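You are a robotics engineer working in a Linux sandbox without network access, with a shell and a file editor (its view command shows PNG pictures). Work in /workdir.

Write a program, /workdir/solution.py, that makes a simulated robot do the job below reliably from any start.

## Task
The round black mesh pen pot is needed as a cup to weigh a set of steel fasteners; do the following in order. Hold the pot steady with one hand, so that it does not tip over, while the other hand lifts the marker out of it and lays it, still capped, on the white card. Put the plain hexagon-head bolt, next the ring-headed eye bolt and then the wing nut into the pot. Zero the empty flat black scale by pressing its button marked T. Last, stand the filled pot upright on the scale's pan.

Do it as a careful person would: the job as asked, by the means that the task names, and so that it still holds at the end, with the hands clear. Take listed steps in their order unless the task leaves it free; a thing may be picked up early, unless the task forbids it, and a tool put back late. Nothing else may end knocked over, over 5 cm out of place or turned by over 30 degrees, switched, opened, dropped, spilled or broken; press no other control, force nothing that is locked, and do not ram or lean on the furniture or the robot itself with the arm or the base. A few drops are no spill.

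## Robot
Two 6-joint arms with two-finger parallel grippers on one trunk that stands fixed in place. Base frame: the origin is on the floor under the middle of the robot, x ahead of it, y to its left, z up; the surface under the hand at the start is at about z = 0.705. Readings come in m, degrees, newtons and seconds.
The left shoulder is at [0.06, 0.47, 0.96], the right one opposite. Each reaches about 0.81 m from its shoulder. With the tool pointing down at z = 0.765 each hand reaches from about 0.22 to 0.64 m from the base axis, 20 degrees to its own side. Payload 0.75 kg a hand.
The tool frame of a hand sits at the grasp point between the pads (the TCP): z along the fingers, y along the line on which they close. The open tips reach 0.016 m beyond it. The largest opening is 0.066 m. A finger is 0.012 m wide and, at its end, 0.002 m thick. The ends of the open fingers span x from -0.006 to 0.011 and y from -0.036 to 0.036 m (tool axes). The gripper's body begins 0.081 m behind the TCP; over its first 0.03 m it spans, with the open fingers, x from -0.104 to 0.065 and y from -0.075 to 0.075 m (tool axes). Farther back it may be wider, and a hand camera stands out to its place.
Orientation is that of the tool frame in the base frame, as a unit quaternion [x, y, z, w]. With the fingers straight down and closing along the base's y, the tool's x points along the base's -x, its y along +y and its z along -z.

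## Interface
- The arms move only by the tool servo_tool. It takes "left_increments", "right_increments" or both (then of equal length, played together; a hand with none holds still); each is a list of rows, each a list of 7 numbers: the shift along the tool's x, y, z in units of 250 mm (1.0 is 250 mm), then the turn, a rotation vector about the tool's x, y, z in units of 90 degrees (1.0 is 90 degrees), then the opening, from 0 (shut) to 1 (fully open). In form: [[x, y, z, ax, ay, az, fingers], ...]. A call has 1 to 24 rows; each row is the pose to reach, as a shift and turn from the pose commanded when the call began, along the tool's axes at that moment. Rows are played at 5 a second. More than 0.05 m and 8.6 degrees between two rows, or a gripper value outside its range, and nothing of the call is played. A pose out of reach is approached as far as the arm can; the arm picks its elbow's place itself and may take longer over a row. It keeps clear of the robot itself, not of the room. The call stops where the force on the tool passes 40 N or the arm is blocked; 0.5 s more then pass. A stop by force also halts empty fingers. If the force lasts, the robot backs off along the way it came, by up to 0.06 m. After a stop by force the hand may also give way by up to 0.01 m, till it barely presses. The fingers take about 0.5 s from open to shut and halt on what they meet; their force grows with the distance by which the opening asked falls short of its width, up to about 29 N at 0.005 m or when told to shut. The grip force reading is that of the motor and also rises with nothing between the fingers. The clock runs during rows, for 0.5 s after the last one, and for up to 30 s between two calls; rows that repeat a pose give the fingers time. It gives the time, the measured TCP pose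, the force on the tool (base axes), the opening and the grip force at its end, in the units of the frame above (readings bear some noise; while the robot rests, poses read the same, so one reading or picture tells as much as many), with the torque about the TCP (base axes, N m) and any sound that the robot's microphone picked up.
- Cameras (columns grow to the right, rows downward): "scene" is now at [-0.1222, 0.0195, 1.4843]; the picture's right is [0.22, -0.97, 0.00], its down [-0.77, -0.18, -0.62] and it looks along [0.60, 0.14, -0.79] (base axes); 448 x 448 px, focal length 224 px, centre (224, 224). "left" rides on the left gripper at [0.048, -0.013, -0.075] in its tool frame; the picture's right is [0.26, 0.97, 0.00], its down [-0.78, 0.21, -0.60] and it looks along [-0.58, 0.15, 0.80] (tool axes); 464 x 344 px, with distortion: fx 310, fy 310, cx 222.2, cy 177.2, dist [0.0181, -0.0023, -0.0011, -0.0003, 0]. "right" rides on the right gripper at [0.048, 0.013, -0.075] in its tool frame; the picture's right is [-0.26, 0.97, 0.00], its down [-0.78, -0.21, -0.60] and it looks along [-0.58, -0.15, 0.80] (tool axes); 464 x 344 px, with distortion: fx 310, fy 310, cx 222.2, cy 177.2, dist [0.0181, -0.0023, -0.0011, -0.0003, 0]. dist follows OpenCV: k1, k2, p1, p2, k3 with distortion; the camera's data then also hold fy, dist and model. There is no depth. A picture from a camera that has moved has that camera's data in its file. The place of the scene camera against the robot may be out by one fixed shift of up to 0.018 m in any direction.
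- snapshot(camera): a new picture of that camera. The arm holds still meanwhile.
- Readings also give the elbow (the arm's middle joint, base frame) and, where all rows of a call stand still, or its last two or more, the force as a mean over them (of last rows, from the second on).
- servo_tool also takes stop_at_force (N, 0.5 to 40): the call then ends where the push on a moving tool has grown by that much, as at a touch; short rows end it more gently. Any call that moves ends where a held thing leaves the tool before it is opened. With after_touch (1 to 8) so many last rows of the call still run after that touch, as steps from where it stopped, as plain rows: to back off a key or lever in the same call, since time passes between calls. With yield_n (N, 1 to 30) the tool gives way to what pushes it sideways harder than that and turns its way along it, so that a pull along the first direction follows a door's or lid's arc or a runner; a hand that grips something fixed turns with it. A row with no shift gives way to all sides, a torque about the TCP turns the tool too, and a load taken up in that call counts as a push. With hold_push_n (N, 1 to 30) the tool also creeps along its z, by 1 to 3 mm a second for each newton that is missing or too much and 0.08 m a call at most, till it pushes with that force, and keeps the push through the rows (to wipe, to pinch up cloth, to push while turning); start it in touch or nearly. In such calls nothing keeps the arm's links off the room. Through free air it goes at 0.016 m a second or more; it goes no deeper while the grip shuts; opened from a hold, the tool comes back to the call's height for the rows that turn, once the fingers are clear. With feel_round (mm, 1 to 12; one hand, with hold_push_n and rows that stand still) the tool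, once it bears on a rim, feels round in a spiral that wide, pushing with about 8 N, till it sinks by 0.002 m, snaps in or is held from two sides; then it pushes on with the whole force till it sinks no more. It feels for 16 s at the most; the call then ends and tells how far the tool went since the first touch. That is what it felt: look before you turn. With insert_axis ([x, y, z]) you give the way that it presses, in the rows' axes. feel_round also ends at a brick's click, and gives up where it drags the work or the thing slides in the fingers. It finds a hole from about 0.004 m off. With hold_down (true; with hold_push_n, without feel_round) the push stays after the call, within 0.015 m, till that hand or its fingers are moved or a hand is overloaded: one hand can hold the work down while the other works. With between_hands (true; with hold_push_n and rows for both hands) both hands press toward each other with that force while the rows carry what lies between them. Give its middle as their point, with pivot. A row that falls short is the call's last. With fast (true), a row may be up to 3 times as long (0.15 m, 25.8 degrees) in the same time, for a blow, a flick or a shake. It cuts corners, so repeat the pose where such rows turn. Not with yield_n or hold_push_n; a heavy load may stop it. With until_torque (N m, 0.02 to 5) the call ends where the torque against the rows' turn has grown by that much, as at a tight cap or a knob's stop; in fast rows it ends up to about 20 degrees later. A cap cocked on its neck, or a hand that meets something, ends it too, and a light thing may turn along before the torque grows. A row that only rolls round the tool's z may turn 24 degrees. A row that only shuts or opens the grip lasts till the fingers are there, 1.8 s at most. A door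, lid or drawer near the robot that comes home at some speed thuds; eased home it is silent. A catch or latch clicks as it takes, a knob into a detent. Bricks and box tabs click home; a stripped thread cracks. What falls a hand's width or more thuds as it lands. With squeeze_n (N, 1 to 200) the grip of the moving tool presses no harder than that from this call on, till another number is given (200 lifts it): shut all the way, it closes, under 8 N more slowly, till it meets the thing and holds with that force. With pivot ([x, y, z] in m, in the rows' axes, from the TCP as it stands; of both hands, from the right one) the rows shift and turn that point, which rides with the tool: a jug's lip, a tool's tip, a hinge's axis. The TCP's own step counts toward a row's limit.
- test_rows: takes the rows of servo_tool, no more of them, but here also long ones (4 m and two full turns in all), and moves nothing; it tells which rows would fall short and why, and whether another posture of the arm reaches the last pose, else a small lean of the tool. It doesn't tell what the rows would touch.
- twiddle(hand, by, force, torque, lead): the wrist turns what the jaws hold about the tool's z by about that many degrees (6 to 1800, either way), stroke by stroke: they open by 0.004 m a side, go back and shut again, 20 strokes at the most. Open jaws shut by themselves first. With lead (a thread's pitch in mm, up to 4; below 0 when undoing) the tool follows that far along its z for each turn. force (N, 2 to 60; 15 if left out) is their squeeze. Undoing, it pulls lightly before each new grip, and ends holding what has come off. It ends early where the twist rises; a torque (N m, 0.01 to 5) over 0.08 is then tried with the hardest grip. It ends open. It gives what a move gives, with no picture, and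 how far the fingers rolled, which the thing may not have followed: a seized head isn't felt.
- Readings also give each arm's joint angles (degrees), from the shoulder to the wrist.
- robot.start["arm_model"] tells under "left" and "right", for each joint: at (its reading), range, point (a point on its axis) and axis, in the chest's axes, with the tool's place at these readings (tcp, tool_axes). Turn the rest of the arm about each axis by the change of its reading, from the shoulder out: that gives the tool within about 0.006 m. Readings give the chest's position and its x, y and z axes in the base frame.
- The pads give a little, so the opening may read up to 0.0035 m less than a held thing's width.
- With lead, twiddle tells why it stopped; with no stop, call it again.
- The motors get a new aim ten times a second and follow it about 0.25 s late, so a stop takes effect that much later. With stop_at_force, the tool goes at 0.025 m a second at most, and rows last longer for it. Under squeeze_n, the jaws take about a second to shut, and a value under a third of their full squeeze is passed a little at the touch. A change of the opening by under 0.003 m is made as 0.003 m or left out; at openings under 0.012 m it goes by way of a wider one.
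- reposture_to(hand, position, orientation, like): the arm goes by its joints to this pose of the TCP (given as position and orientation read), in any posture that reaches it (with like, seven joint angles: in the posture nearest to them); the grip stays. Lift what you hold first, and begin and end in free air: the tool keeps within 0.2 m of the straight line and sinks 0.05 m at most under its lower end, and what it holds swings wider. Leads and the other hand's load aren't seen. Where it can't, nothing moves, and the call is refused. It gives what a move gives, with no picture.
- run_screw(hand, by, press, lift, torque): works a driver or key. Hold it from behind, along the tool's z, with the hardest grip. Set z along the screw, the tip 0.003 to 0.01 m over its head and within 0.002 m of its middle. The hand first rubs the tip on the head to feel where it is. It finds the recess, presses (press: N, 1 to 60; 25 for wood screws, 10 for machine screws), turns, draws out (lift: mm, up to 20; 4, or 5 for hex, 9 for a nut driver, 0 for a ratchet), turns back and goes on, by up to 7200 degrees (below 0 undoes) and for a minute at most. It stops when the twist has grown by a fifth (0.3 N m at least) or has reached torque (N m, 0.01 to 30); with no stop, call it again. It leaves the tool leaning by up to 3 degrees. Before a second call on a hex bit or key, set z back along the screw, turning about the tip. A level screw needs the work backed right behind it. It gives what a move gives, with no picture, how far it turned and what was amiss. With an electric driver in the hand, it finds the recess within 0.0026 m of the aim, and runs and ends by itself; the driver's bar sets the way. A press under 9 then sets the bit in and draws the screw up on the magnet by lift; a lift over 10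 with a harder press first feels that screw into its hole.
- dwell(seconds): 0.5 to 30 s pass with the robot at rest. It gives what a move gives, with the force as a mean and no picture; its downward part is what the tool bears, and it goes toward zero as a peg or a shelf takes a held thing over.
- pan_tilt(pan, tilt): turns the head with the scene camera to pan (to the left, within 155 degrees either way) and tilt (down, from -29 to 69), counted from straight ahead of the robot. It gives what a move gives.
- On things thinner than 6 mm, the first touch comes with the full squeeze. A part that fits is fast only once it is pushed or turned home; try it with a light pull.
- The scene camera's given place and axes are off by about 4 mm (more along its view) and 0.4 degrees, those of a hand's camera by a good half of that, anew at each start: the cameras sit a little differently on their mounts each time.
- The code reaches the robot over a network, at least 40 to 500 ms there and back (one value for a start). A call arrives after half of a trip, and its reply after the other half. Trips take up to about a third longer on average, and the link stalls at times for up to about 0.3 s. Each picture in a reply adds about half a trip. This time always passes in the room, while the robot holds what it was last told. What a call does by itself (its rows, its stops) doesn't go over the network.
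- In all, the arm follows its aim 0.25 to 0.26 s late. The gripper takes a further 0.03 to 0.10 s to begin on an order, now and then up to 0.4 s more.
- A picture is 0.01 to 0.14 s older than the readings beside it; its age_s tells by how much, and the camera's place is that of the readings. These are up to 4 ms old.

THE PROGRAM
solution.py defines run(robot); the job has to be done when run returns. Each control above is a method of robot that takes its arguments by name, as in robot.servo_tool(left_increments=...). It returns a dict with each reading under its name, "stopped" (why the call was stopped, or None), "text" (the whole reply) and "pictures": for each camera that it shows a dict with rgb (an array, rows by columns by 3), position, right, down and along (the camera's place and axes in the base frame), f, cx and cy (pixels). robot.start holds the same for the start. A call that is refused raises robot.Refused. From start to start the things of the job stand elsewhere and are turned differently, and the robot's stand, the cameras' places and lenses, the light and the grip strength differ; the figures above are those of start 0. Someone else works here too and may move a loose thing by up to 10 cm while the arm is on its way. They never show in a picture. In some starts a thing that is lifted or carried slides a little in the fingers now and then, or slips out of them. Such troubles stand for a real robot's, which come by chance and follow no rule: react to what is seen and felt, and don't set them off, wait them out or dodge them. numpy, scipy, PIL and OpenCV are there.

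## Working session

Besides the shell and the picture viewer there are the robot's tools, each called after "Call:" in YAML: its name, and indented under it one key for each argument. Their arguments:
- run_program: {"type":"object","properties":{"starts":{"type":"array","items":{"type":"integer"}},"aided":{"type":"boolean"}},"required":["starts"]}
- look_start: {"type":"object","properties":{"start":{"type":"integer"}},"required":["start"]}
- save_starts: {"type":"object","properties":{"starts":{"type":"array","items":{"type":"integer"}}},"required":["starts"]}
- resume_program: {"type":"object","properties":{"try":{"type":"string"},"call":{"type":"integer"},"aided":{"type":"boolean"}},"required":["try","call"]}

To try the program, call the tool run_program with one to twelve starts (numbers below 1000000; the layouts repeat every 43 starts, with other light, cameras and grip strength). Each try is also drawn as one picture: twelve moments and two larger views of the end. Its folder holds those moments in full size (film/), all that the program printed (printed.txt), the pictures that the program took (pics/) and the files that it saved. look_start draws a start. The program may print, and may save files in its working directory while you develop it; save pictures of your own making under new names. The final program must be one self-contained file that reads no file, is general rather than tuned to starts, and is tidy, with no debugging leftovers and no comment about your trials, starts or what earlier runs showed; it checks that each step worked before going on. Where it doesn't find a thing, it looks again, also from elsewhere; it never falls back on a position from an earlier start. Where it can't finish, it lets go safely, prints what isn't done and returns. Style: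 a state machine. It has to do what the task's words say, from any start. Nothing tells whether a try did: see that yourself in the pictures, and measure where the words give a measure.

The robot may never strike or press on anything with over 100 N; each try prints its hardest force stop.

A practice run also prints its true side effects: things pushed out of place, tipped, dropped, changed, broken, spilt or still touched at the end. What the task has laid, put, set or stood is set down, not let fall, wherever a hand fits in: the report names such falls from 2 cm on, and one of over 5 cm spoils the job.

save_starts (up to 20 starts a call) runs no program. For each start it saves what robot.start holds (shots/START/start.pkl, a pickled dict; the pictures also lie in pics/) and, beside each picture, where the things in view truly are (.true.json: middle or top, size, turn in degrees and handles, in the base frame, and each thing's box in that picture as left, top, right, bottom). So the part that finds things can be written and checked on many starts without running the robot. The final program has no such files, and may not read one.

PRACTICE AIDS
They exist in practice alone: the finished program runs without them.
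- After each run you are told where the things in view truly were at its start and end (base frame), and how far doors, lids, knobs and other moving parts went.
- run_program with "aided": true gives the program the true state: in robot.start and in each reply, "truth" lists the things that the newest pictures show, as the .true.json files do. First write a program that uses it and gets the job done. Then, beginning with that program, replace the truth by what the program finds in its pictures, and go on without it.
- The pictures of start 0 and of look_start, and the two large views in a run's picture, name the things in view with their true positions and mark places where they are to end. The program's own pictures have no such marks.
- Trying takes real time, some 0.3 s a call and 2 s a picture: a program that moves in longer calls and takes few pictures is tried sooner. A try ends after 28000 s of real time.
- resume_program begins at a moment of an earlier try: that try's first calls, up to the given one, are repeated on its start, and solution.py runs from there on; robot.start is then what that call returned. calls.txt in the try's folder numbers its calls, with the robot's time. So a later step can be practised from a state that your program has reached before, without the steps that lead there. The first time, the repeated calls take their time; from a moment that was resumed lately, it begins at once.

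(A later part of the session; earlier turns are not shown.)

```bash
cd /workdir; ls -la . parts dev; wc -l parts/*.py; cat parts/p1_geometry.py
```

```text
.:
total 80
drwxr-xr-x  8 agent agent  4096 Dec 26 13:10 .
drwxr-xr-x 22 root  root   4096 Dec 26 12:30 ..
drwxr-xr-x  2 agent agent  4096 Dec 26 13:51 dev
drwxr-xr-x  2 agent agent  4096 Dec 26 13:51 parts
drwxr-xr-x  2 agent agent  4096 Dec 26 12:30 pics
drwxr-xr-x 17 agent agent  4096 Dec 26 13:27 runs
drwxr-xr-x 45 agent agent  4096 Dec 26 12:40 shots
-rw-r--r--  1 agent agent 41506 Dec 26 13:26 solution.py
drwxr-xr-x  3 agent agent  4096 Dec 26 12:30 start0

dev:
total 12000
drwxr-xr-x 2 agent agent    4096 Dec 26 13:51 .
drwxr-xr-x 8 agent agent    4096 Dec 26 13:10 ..
-rw-r--r-- 1 agent agent     296 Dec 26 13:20 build.py
-rw-r--r-- 1 agent agent    4070 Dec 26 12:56 cal.py
-rw-r--r-- 1 agent agent    1431 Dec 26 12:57 cal2.py
-rw-r--r-- 1 agent agent    1423 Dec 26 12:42 err0.py
-rw-r--r-- 1 agent agent    1289 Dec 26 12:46 f1.py
-rw-r--r-- 1 agent agent    2535 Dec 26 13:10 fing.py
-rw-r--r-- 1 agent agent     599 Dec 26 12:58 fr.py
-rw-r--r-- 1 agent agent    1158 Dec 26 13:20 harness.py
-rw-r--r-- 1 agent agent    1335 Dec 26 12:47 kin.py
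-rw-r--r-- 1 agent agent 3815445 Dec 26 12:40 m0.png
-rw-r--r-- 1 agent agent 2727771 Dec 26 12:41 m1.png
-rw-r--r-- 1 agent agent 2594755 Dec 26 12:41 m2.png
-rw-r--r-- 1 agent agent     410 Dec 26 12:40 mont.py
-rw-r--r-- 1 agent agent 2919568 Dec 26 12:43 o.png
-rw-r--r-- 1 agent agent    1804 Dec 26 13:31 off.py
-rw-r--r-- 1 agent agent    2765 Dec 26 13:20 old_p5.py
-rw-r--r-- 1 agent agent    1116 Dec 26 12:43 ortho.py
-rw-r--r-- 1 agent agent   84205 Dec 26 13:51 s.png
-rw-r--r-- 1 agent agent     750 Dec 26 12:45 sheet.py
-rw-r--r-- 1 agent agent    1092 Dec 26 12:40 summ.py
-rw-r--r-- 1 agent agent     572 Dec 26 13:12 t1.py
-rw-r--r-- 1 agent agent     459 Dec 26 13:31 t2.py
-rw-r--r-- 1 agent agent     888 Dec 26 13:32 t3.py
-rw-r--r-- 1 agent agent    1199 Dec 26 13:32 t4.py
-rw-r--r-- 1 agent agent    2410 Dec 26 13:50 t5.py
-rw-r--r-- 1 agent agent    1281 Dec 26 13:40 t6.py
-rw-r--r-- 1 agent agent     922 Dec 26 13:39 t7.py
-rw-r--r-- 1 agent agent     608 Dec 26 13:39 t8.py
-rw-r--r-- 1 agent agent    2537 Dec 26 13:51 t9.py
-rw-r--r-- 1 agent agent    2049 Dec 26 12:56 vis.py
-rw-r--r-- 1 agent agent    1540 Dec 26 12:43 x1.py
-rw-r--r-- 1 agent agent    1048 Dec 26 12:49 x2.py
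-rw-r--r-- 1 agent agent    4511 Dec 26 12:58 x3.py
-rw-r--r-- 1 agent agent    4005 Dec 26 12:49 xlib.py
-rw-r--r-- 1 agent agent    3433 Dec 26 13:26 y1.py
-rw-r--r-- 1 agent agent     263 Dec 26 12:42 zoom.py

parts:
total 88
drwxr-xr-x 2 agent agent  4096 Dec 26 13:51 .
drwxr-xr-x 8 agent agent  4096 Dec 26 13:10 ..
-rw-r--r-- 1 agent agent  9792 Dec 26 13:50 p1_geometry.py
-rw-r--r-- 1 agent agent 15677 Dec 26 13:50 p2_views.py
-rw-r--r-- 1 agent agent  3635 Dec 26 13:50 p3_calibration.py
-rw-r--r-- 1 agent agent  6107 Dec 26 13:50 p4a_fasteners.py
-rw-r--r-- 1 agent agent  4413 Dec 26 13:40 p4b_marker.py
-rw-r--r-- 1 agent agent  5703 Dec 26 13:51 p5a_bench.py
-rw-r--r-- 1 agent agent 15964 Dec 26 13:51 p5b_plans.py
-rw-r--r-- 1 agent agent  7692 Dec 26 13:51 p6_motion.py
  243 parts/p1_geometry.py
  322 parts/p2_views.py
   67 parts/p3_calibration.py
  109 parts/p4a_fasteners.py
   87 parts/p4b_marker.py
  107 parts/p5a_bench.py
  271 parts/p5b_plans.py
  178 parts/p6_motion.py
 1384 total
"""Weigh three steel fasteners in a mesh pen pot, with two soft arms and their cameras.

The program is a state machine (see Job). It first calibrates each arm and its camera against the
things on the table, then looks again before every grip and checks every step by sight or by feel.
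Lengths are in metres, angles in radians, places in the base frame.
"""
import itertools
from collections import Counter, namedtuple

import cv2
import numpy as np
from scipy.ndimage import distance_transform_edt, gaussian_filter, map_coordinates
from scipy.optimize import least_squares
from scipy.spatial.transform import Rotation

DEG = np.pi / 180
UP = np.array([0.0, 0.0, 1.0])
SIDES = ("left", "right")

# ---------------------------------------------------------------------------------------------
# Sizes of the things and of the robot
# ---------------------------------------------------------------------------------------------

TABLE = 0.705
POT_RADIUS, POT_INSIDE, POT_HEIGHT, POT_FLOOR = 0.040, 0.036, 0.098, 0.003
SCALE_HALF, SCALE_HEIGHT = (0.110, 0.085), 0.018   # the scale's x runs from its display to its back
DISPLAY_AT, DISPLAY_HALF = (-0.086, 0.0), (0.013, 0.031)
BUTTON_AT, BUTTON_HEIGHT = (-0.086, -0.055), 0.021
PAN_AT = (0.018, 0.0)
CARD_HALF, CARD_HEIGHT = (0.0635, 0.038), 0.002
MARKER_LENGTH, MARKER_RADIUS, CAP_LENGTH = 0.136, 0.009, 0.045

SHOULDER = {"left": np.array([0.06, 0.47, 0.96]), "right": np.array([0.06, -0.47, 0.96])}
UPPER_ARM, UPPER_BEND, FOREARM, HAND = 0.30584, 0.19579, 0.3, 0.1997
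JOINT_LOW = np.array([-110, -60, 27, -160, 14, -165]) * DEG   # clear of the stops, of the
JOINT_HIGH = np.array([110, 66, 165, 160, 121, 165]) * DEG    # straight elbow and straight wrist
DECK_FRONT, DECK_TOP = 0.185, 0.835
FULL_OPENING, TIP = 0.066, 0.016

# A shut finger, section by section along the tool's z: z, x from, x to, y from, y to.
FINGER = np.array([[0.016, -0.002, 0.0085, 0.000, 0.003],
                   [0.004, -0.006, 0.011, 0.001, 0.008],
                   [-0.008, -0.010, 0.013, 0.002, 0.013],
                   [-0.020, -0.015, 0.0155, 0.003, 0.018],
                   [-0.032, -0.020, 0.018, 0.004, 0.022],
                   [-0.048, -0.027, 0.023, 0.005, 0.027],
                   [-0.060, -0.034, 0.034, 0.005, 0.029],
                   [-0.079, -0.036, 0.036, 0.005, 0.029]])
FINGER_END = np.array([0.003, 0.0, TIP])
# Edges of a fully open finger that stand out in its own camera's picture: from, to, toward the free side.
FINGER_EDGES = np.array([[(-0.0025, 0.0334, 0.0131), (-0.0131, 0.0362, -0.0164), (-1, -1, 0)],
                         [(0.0062, 0.0331, 0.0160), (0.0004, 0.0331, 0.0160), (0, -1, 0)],
                         [(0.0087, 0.0372, 0.0131), (0.0124, 0.0452, -0.0056), (1, 0, 1)]])
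# The gripper's body as boxes in the tool frame: rail, upper mount, camera, wrist.
BODY = np.array([[[-0.040, -0.078, -0.135], [0.040, 0.078, -0.079]],
                 [[-0.106, -0.030, -0.150], [-0.040, 0.030, -0.079]],
                 [[0.030, -0.028, -0.098], [0.066, 0.028, -0.068]],
                 [[-0.045, -0.035, -0.225], [0.035, 0.035, -0.135]]])
LINK_RADIUS = 0.04
CAMERA_AT = {"left": np.array([0.048, -0.013, -0.075]), "right": np.array([0.048, 0.013, -0.075])}


# ---------------------------------------------------------------------------------------------
# Geometry; the functions take single values or whole arrays of candidates
# ---------------------------------------------------------------------------------------------

def unit(v):
    v = np.asarray(v, float)
    return v / np.maximum(np.linalg.norm(v, axis=-1, keepdims=True), 1e-12)


def dot(a, b):
    return (a * b).sum(-1)


def heading(angle):
    return np.stack([np.cos(angle), np.sin(angle), np.zeros_like(angle, float)], -1)


def turn(axis, angle):
    """Rotation matrices about the x (0), y (1) or z (2) axis."""
    angle = np.asarray(angle, float)
    i, j = (axis + 1) % 3, (axis + 2) % 3
    R = np.zeros(angle.shape + (3, 3))
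    R[..., axis, axis] = 1
    R[..., i, i] = R[..., j, j] = np.cos(angle)
    R[..., j, i] = np.sin(angle)
    R[..., i, j] = -np.sin(angle)
    return R


def spin(vector):
    return Rotation.from_rotvec(vector).as_matrix()


def spin_of(R):
    return Rotation.from_matrix(R).as_rotvec()


def flip(R):
    return np.swapaxes(R, -1, -2)


def apply(R, v):
    return np.einsum("...ij,...j->...i", R, v)


def place(p, R, points):
    """Points given in the frames (p, R), in the base frame."""
    return points @ flip(R) + np.asarray(p)[..., None, :]


def tool_frame(z, y):
    """Tool axes with the fingers along z, closing as nearly along y as that allows."""
    z = unit(z)
    y = unit(y - z * dot(y, z)[..., None])
    return np.stack([np.cross(y, z), y, z], -1)


def choices(*values):
    """Every combination of the values, as one array for each of them."""
    return [a.ravel() for a in np.meshgrid(*values, indexing="ij")]


def pointing_down(yaw, lean, azimuth):
    """Tool axes with the fingers down, turned by yaw and then leant about a level axis."""
    return spin(lean[:, None] * heading(azimuth)) @ turn(2, yaw) @ np.diag([-1.0, 1.0, -1.0])


def arm_points(side, q):
    """Elbow, wrist, TCP and tool axes at the joint angles q."""
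    q = np.moveaxis(np.asarray(q, float), -1, 0)
    waist = turn(2, q[0])
    elbow = SHOULDER[side] + UPPER_ARM * (waist @ turn(1, q[1] + UPPER_BEND))[..., 2]
    forearm = waist @ turn(1, q[1] + q[2])
    wrist = elbow + FOREARM * forearm[..., 2]
    R = forearm @ turn(2, q[3]) @ turn(1, q[4]) @ turn(2, q[5])
    return elbow, wrist, wrist + HAND * R[..., 2], R


def forward(side, q):
    return arm_points(side, q)[2:]


def inverse(side, p, R):
    """Joint angles for a tool pose, with the elbow up; out of reach they stretch toward it."""
    w = p - HAND * R[..., 2] - SHOULDER[side]
    bend = np.arccos(np.clip((dot(w, w) - UPPER_ARM ** 2 - FOREARM ** 2) / (2 * UPPER_ARM * FOREARM), -1, 1))
    waist = np.arctan2(w[..., 1], w[..., 0])
    upper = (np.arctan2(np.hypot(w[..., 0], w[..., 1]), w[..., 2])
             - np.arctan2(FOREARM * np.sin(bend), UPPER_ARM + FOREARM * np.cos(bend)))
    M = flip(turn(2, waist) @ turn(1, upper + bend)) @ R
    return np.stack([waist, upper - UPPER_BEND, bend + UPPER_BEND, np.arctan2(M[..., 1, 2], M[..., 0, 2]),
                     np.arccos(np.clip(M[..., 2, 2], -1, 1)), np.arctan2(M[..., 2, 1], -M[..., 2, 0])], -1)


def joint_margin(q):
    return np.minimum(q - JOINT_LOW, JOINT_HIGH - q).min(-1)


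def finger_corners(opening):
    """Corners of both fingers' sections in the tool frame: finger, section, corner, xyz."""
    return np.array([[[(x, sign * (y + opening / 2), s[0]) for x in s[1:3] for y in s[3:5]] for s in FINGER]
                     for sign in (-1, 1)])


def finger_points(opening):
    """Points that cover both fingers closely, in the tool frame."""
    corners = finger_corners(opening)
    corners = np.concatenate([corners, (corners[:, :, :2] + corners[:, :, 2:]) / 2], 2)
    return np.concatenate([corners, (corners[:, 1:] + corners[:, :-1]) / 2], 1).reshape(-1, 3)


def box_surface(low, high, spacing):
    axes = [np.linspace(a, b, int(np.ceil((b - a) / spacing)) + 1) for a, b in zip(low, high)]
    points = np.stack(choices(*axes), -1)
    return points[(np.isclose(points, low) | np.isclose(points, high)).any(1)]


BODY_POINTS = np.vstack([box_surface(low, high, 0.03) for low, high in BODY])


def hand_points(opening):
    return np.vstack([finger_corners(opening).reshape(-1, 3), BODY_POINTS])


# Obstacles are functions that give the distance from points to their surface.

def box(p, R, low, high):
    middle, half = (np.add(low, high)) / 2, np.subtract(high, low) / 2

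    def distance(points):
        d = np.abs((points - p) @ R - middle) - half
        return np.linalg.norm(np.maximum(d, 0), axis=-1) + np.minimum(d.max(-1), 0)
    return distance


def capsule(a, b, radius):
    def distance(points):
        along = np.clip((points - a) @ (b - a) / ((b - a) @ (b - a)), 0, 1)
        return np.linalg.norm(points - a - along[..., None] * (b - a), axis=-1) - radius
    return distance


def tube(foot, inner, outer, height):
    def distance(points):
        r = np.linalg.norm(points[..., :2] - foot[:2], axis=-1)
        aside, above = np.maximum(r - outer, inner - r), points[..., 2] - foot[2] - height
        return np.hypot(np.maximum(aside, 0), np.maximum(above, 0)) + np.minimum(np.maximum(aside, above), 0)
    return distance


def table_top(points):
    return points[..., 2] - TABLE


DECK = box(np.zeros(3), np.eye(3), (-0.3, -0.62, 0.7), (DECK_FRONT, 0.62, DECK_TOP))


def arm_obstacles(side, q, opening):
    elbow, wrist, p, R = arm_points(side, q)
    corners = finger_corners(opening)
    fingers = [corners[:, i:j + 1].reshape(-1, 3) for i, j in ((0, 2), (2, 4), (4, 7))]
    return ([box(p, R, low, high) for low, high in BODY] + [box(p, R, f.min(0), f.max(0)) for f in fingers]
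            + [capsule(SHOULDER[side], elbow, LINK_RADIUS), capsule(elbow, wrist, LINK_RADIUS)])


def gap(points, obstacles):
    """The least distance between each set of points and the obstacles."""
    return np.min([obstacle(points).min(-1) for obstacle in obstacles], axis=0)


def arm_gap(side, q, points, obstacles):
    """The least distance between the obstacles and the forearm with the given points of the hand."""
    elbow, wrist, p, R = arm_points(side, q)
    forearm = elbow[..., None, :] + np.linspace(0, 1, 7)[:, None] * (wrist - elbow)[..., None, :]
    return np.minimum(gap(place(p, R, points), obstacles), gap(forearm, obstacles) - LINK_RADIUS)


def shortfall(value, wanted):
    """A cost that is 0 where the value is as large as wanted and 1 where it is 0."""
    return np.maximum(1 - value / wanted, 0) ** 2
```

```bash
cd /workdir; cat parts/p2_views.py
```

```text
# ---------------------------------------------------------------------------------------------
# Pictures
# ---------------------------------------------------------------------------------------------

class Camera:
    """What has been learnt of the errors in a camera's given place.

    A hand's camera is off by the offsets of its arm's joints and by a shift and a turn on its
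    mount. The scene camera has only the latter.
    """

    def __init__(self, name):
        self.name = name
        self.errors = np.zeros(12)
        self.calibrated = False
        on_hand = name in SIDES
        self.spread = np.repeat([2.5 * DEG, 0.0025, 0.3 * DEG] if on_hand else [1, 0.012, 0.5 * DEG], [6, 3, 3])


class View:
    """A picture with its camera's place. Pixels that show the robot itself are marked blind."""

    def __init__(self, camera, picture, arms):
        self.camera = camera
        self.rgb = np.asarray(picture["rgb"])
        self.size = np.array(self.rgb.shape[1::-1])
        self.focal = np.array([picture["f"], picture.get("fy", picture["f"])], float)
        self.centre = np.array([picture["cx"], picture["cy"]], float)
        self.dist = np.asarray(picture.get("dist", np.zeros(5)), float)
        axes = np.array([picture["right"], picture["down"], picture["along"]], float).T
        self.given = np.asarray(picture["position"], float), Rotation.from_matrix(axes).as_matrix()
        own = arms.get(camera.name)
        if own:
            p, R = own.read_pose()
            self.q, self.opening = inverse(own.side, p, R), own.width
            self.mount = (self.given[0] - p) @ R, R.T @ self.given[1]
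        self.blind = self._robot_mask(arms)
        grey = self.rgb.astype(np.float32).mean(2)
        level = np.percentile(grey[~self.blind] if (~self.blind).sum() > 100 else grey, 75)
        self.shade = np.sqrt(grey / max(level, 40.0)).astype(np.float32)
        smooth = cv2.GaussianBlur(self.shade, (0, 0), 0.8)
        self.slope = [cv2.Sobel(smooth, -1, *order) / 8 for order in ((1, 0), (0, 1))]

    def pose(self, errors=None):
        """The camera's true place and axes, by the given errors or by those learnt so far."""
        e = self.camera.errors if errors is None else errors
        if self.camera.name not in SIDES:
            return self.given[0] + e[6:9], self.given[1] @ spin(e[9:])
        p, R = forward(self.camera.name, self.q + e[:6])
        return p + R @ (self.mount[0] + e[6:9]), R @ self.mount[1] @ spin(e[9:])

    def project(self, points, pose=None):
        p, R = pose or self.pose()
        local = (points - p) @ R
        depth = np.maximum(local[..., 2], 1e-4)
        x, y = local[..., 0] / depth, local[..., 1] / depth
        k1, k2, p1, p2 = self.dist[:4]
        r2 = np.minimum(x * x + y * y, 3.0)
        gain = 1 + k1 * r2 + k2 * r2 * r2
        return self.centre + self.focal * np.stack([x * gain + 2 * p1 * x * y + p2 * (r2 + 2 * x * x),
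                                                    y * gain + 2 * p2 * x * y + p1 * (r2 + 2 * y * y)], -1)

    def pixel_size(self, point):
        p, R = self.pose()
        return max((point - p) @ R[:, 2], 0.02) / self.focal[0]

    def clear(self, pixels):
        """Which pixels lie in the picture and off the robot."""
        inside = ((pixels >= 1) & (pixels <= self.size - 2)).all(-1)
        i = np.round(np.clip(pixels, 0, self.size - 1)).astype(int)
        return inside & ~self.blind[i[..., 1], i[..., 0]]

    def sees(self, points):
        return self.clear(self.project(points))

    def plan(self, image, grid, z):
        """The image as seen from above on the level z, and where it is valid."""
        pixels = np.clip(self.project(grid.points(z)), -9, 999).astype(np.float32)
        top = cv2.remap(image, pixels[..., 0], pixels[..., 1], cv2.INTER_LINEAR, borderMode=cv2.BORDER_REPLICATE)
        return top, self.clear(pixels)

    def cover(self, solids, border):
        """The pixels that convex solids cover, with a border of so many pixels."""
        mask = np.zeros(self.rgb.shape[:2], np.uint8)
        p, R = self.pose()
        for solid in solids:
            local = (solid - p) @ R
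            local = local[local[:, 2] > 0.002]
            if len(local) > 2:
                pixels = np.clip(self.centre + self.focal * local[:, :2] / local[:, 2:], -5000, 5000)
                cv2.fillConvexPoly(mask, cv2.convexHull(np.round(pixels).astype(np.int32)), 1)
        return cv2.dilate(mask, disc(border)) > 0

    def _robot_mask(self, arms):
        solids = [box_surface((0.0, -0.62, DECK_TOP - 0.02), (DECK_FRONT, 0.62, DECK_TOP), 0.05)]
        for arm in arms.values():
            elbow, wrist, p, R = arm_points(arm.side, arm.q)
            solids += finger_solids(p, R, arm.width)
            if arm.side != self.camera.name:
                ball = box_surface([-0.03] * 3, [0.03] * 3, 0.06)
                solids += [place(p, R, box_surface(low, high, 0.2)) for low, high in BODY]
                solids += [np.vstack([a + ball, b + ball]) for a, b in ((SHOULDER[arm.side], elbow), (elbow, wrist))]
        return self.cover(solids, 3 if self.camera.name not in SIDES else 7 if self.camera.calibrated else 18)


def finger_solids(p, R, opening):
    return [place(p, R, finger[i:i + 2].reshape(-1, 3))
            for finger in finger_corners(opening) for i in range(len(FINGER) - 1)]


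def disc(radius):
    return cv2.getStructuringElement(cv2.MORPH_ELLIPSE, (2 * int(radius) + 1,) * 2)


class Grid:
    """Square cells over a part of the table; rows run along x and columns along y."""

    def __init__(self, low, high, cell):
        self.low, self.cell = np.asarray(low, float)[:2], cell
        self.shape = tuple(np.ceil((np.asarray(high)[:2] - self.low) / cell).astype(int) + 1)

    @classmethod
    def around(cls, point, half, cell):
        return cls(point[:2] - half, point[:2] + half, cell)

    def points(self, z):
        x, y = np.meshgrid(*[self.low[k] + self.cell * np.arange(self.shape[k]) for k in (0, 1)], indexing="ij")
        return np.stack([x, y, np.full_like(x, z)], -1)

    def at(self, index):
        return self.low + self.cell * np.asarray(index, float)


WORK_AREA = (0.16, -0.50), (0.78, 0.50)


def in_work_area(p):
    return ((p[..., :2] > WORK_AREA[0]) & (p[..., :2] < WORK_AREA[1])).all(-1)


def sample(image, pixels):
    return map_coordinates(image, [pixels[..., 1], pixels[..., 0]], order=1, mode="nearest")


def find_edges(view, points, tangents, bright, reach, pose=None, image=None):
    """Look across each model edge for the steepest rise in brightness toward its bright side.

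    Gives which edges were in sight, which were found, the pixels found and the directions across.
    """
    pixels = view.project(points, pose)
    along = view.project(points + 1e-3 * tangents, pose) - pixels
    across = unit(along[:, ::-1] * (1, -1))
    across *= np.where(dot(view.project(points + 1e-3 * bright, pose) - pixels, across) < 0, -1, 1)[:, None]
    steps = np.arange(-reach, reach + 0.1, 0.25)
    track = pixels[:, None] + steps[:, None] * across[:, None]
    slope = view.slope if image is None else image
    rise = sample(slope[0], track) * across[:, :1] + sample(slope[1], track) * across[:, 1:]
    best = rise.argmax(1)
    seen = view.clear(track[:, ::4]).all(1) if image is None else np.ones(len(points), bool)
    found = seen & (rise.max(1) > 0.008) & (best > 0) & (best < len(steps) - 1)
    return seen, found, pixels + steps[best][:, None] * across, across


# ---------------------------------------------------------------------------------------------
# The scale, the card and the pot, found by their outlines
# ---------------------------------------------------------------------------------------------

class Thing:
    """Where a thing stands: the middle of its foot and its turn about the vertical."""

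    def __init__(self, name, xy, yaw, score=1.0):
        self.name, self.p, self.score = name, np.array([xy[0], xy[1], TABLE]), score
        self.yaw = 0.0 if name == "pot" else float(yaw)
        self.whole = True   # whether all of it was in sight

    @property
    def axes(self):
        return turn(2, self.yaw)

    def point(self, x, y, z=0.0):
        return self.p + self.axes @ (x, y, z)

    def shift_from(self, other):
        return np.linalg.norm(self.p - other.p)


def rectangle(middle, half, z, corner, spacing):
    """Points along the straight sides of a rectangle, with their outward normals."""
    points, normals = [], []
    for axis, sign in itertools.product((0, 1), (-1, 1)):
        span = half[1 - axis] - corner
        for t in np.linspace(-span, span, int(2 * span / spacing) + 1):
            normal = sign * np.eye(3)[axis]
            points.append(np.array([*middle, z]) + normal * half[axis] + t * np.eye(3)[1 - axis])
            normals.append(normal)
    return np.array(points), np.array(normals)


def ring(radius, z, count=48):
    normals = heading(np.linspace(0, 2 * np.pi, count, endpoint=False))
    return radius * normals + z * UP, normals


def outline(points, normals, brighter, facing):
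    """One level outline. brighter: 1 outside, -1 inside. facing: 1 or -1 if it shows only on the
    side toward or away from the camera, 0 if all round."""
    return {"points": points, "normals": normals, "brighter": brighter, "facing": facing}


OUTLINES = {
    "scale": [outline(*rectangle((0, 0), SCALE_HALF, SCALE_HEIGHT, 0.022, 0.007), 1, -1),
              outline(*rectangle(DISPLAY_AT, DISPLAY_HALF, SCALE_HEIGHT, 0.003, 0.004), -1, 0)],
    "card": [outline(*rectangle((0, 0), CARD_HALF, CARD_HEIGHT, 0.004, 0.006), -1, 0)],
    "pot": [outline(*ring(POT_RADIUS, POT_HEIGHT), 1, -1), outline(*ring(POT_RADIUS, 0.0), 1, 1)],
    "marker": [outline(*rectangle((0, 0), (MARKER_LENGTH / 2, MARKER_RADIUS), 0.01, 0.002, 0.005), 1, 0)],
}
SEARCH_TURNS = {"scale": 360, "card": 180, "marker": 180, "pot": 1}


def outline_guesses(view, name, near=None, count=3):
    """The best few places for a thing, by how the picture's edges agree with its outlines."""
    cell = 0.003
    grid = Grid(np.subtract(WORK_AREA[0], 0.1), np.add(WORK_AREA[1], 0.1), cell) if near is None \
        else Grid.around(near, 0.27 if name == "scale" else 0.2, cell)
    blur = cv2.GaussianBlur(view.shade, (0, 0), 0.5 if view.camera.name not in SIDES else 1.2)
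    fields = []
    for part in OUTLINES[name]:
        top, valid = view.plan(blur, grid, TABLE + part["points"][0, 2])
        top = cv2.GaussianBlur(top, (0, 0), 0.8)
        slope = cv2.Sobel(top, -1, 0, 1) / 8 + 1j * cv2.Sobel(top, -1, 1, 0) / 8
        weak = 0.006 if name == "card" else 0.03
        fields.append(np.fft.fft2(slope / (np.abs(slope) + weak) * valid))
    best, best_yaw = np.full(grid.shape, -np.inf), np.zeros(grid.shape)
    for yaw in np.arange(0, SEARCH_TURNS[name], 4) * DEG:
        score = 0
        for part, field in zip(OUTLINES[name], fields):
            cells = np.round(place(np.zeros(3), turn(2, yaw), part["points"])[:, :2] / cell).astype(int)
            normals = part["normals"] @ turn(2, yaw).T * part["brighter"] / len(cells)
            kernel = np.zeros(grid.shape, np.complex64)
            np.add.at(kernel, (cells[:, 0], cells[:, 1]), normals[:, 0] + 1j * normals[:, 1])
            agreement = np.fft.ifft2(field * np.conj(np.fft.fft2(kernel))).real.astype(np.float32)
            if name == "pot" and not view.camera.calibrated:
                agreement = cv2.dilate(agreement, np.ones((3, 3), np.uint8))
            score = score + agreement / len(fields)
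        best_yaw[score > best] = yaw
        best = np.maximum(best, score)
    guesses = []
    for _ in range(count):
        i = np.unravel_index(best.argmax(), grid.shape)
        guesses.append(Thing(name, grid.at(i), best_yaw[i], best[i]))
        best[max(i[0] - 8, 0):i[0] + 9, max(i[1] - 8, 0):i[1] + 9] = -np.inf
    return guesses


class Sighting:
    """A thing's outlines fitted to the edges of one picture."""

    def __init__(self, view, guess):
        self.view = view
        parts = OUTLINES[guess.name]
        points, normals = (np.vstack([part[key] for part in parts]) for key in ("points", "normals"))
        counts = [len(part["points"]) for part in parts]
        brighter, facing = (np.repeat([part[key] for part in parts], counts) for key in ("brighter", "facing"))
        eye = view.pose()
        toward = dot(unit(eye[0] - place(guess.p, guess.axes, points)), normals @ guess.axes.T)
        shown = (facing == 0) | (facing * toward > 0.02)
        # Before calibration the thing may seem to float or lean, so the fit leaves that free.
        loose = not view.camera.calibrated and view.camera.name in SIDES
        spread = np.array([1, 1, 0.012, 0.05, 0.05, 1] if loose else [0.02, 0.02, 0.0005, 0.003, 0.003, 1])
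        spread[5] = 1e-4 if guess.name == "pot" else 1
        x = np.zeros(6)

        def posed(x):
            return guess.p + x[:3], spin(x[3:]) @ guess.axes

        def misses(x):
            return dot(view.project(place(*posed(x), points[found]), eye) - pixels[found], across[found])

        rough = 0.005 / view.pixel_size(guess.p)
        for reach in (rough + 3 + 2 * loose, rough / 2 + 2.5, 2.5):
            p, R = posed(x)
            seen, found, pixels, across = find_edges(view, place(p, R, points), np.cross(UP, normals) @ R.T,
                                                     normals @ R.T * brighter[:, None], round(reach), eye)
            seen, found = seen & shown, found & shown
            x = least_squares(lambda x: np.r_[misses(x), x / spread], x, loss="cauchy", x_scale=0.01, max_nfev=25).x
        found[found] = np.abs(misses(x)) < max(1.2, 0.0008 / view.pixel_size(guess.p))
        self.points, self.pixels, self.across = points[found], pixels[found], across[found]
        self.thing = Thing(guess.name, guess.p + x[:3], guess.yaw + x[5], guess.score)
        self.in_sight = int(seen.sum())
        splits = np.cumsum(counts)[:-1]
        self.counts = [int(f.sum()) for f in np.split(found, splits)]
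        self.shares = [count / max(s.sum(), 6) for count, s in zip(self.counts, np.split(seen, splits))]
        self.support = 2 * found.sum() - seen.sum()
        self.darker_side = np.median(sample(view.shade, self.pixels - 3 * self.across)) if found.any() else 0.0
        spans = normals[found, :2]
        self.firmness = np.linalg.eigvalsh(spans.T @ spans)[0] if found.any() else 0.0


    @property
    def convincing(self):
        """Whether enough of the outline was found to tell the thing's place."""
        return (in_work_area(self.thing.p) and np.all(np.greater_equal(
            (self.shares[0], sum(self.counts), self.firmness, self.darker_side), CONVINCING[self.thing.name])))

    @property
    def shows_display(self):
        return self.thing.name == "scale" and self.shares[1] >= 0.75 and self.counts[1] >= 15


# The least share and number of outline points found, their spread of directions, and the shade beside them.
CONVINCING = {"scale": (0.7, 35, 8, 0), "card": (0.85, 30, 6, 0.72), "pot": (0.75, 18, 4, 0)}


def sight(view, name, expected=None, reach=0.15):
    """The best sighting of a thing in a picture, within reach of where it is expected, or None."""
    guesses = [expected] if expected else []
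    for guess in outline_guesses(view, name, expected and expected.p):
        if not expected or guess.shift_from(expected) < reach:
            guesses += [guess] + [Thing(name, guess.p, guess.yaw + np.pi)] * (name == "scale")
    sightings = [s for s in (Sighting(view, guess) for guess in guesses) if s.convincing]
    return max(sightings, key=lambda s: s.support, default=None)
```

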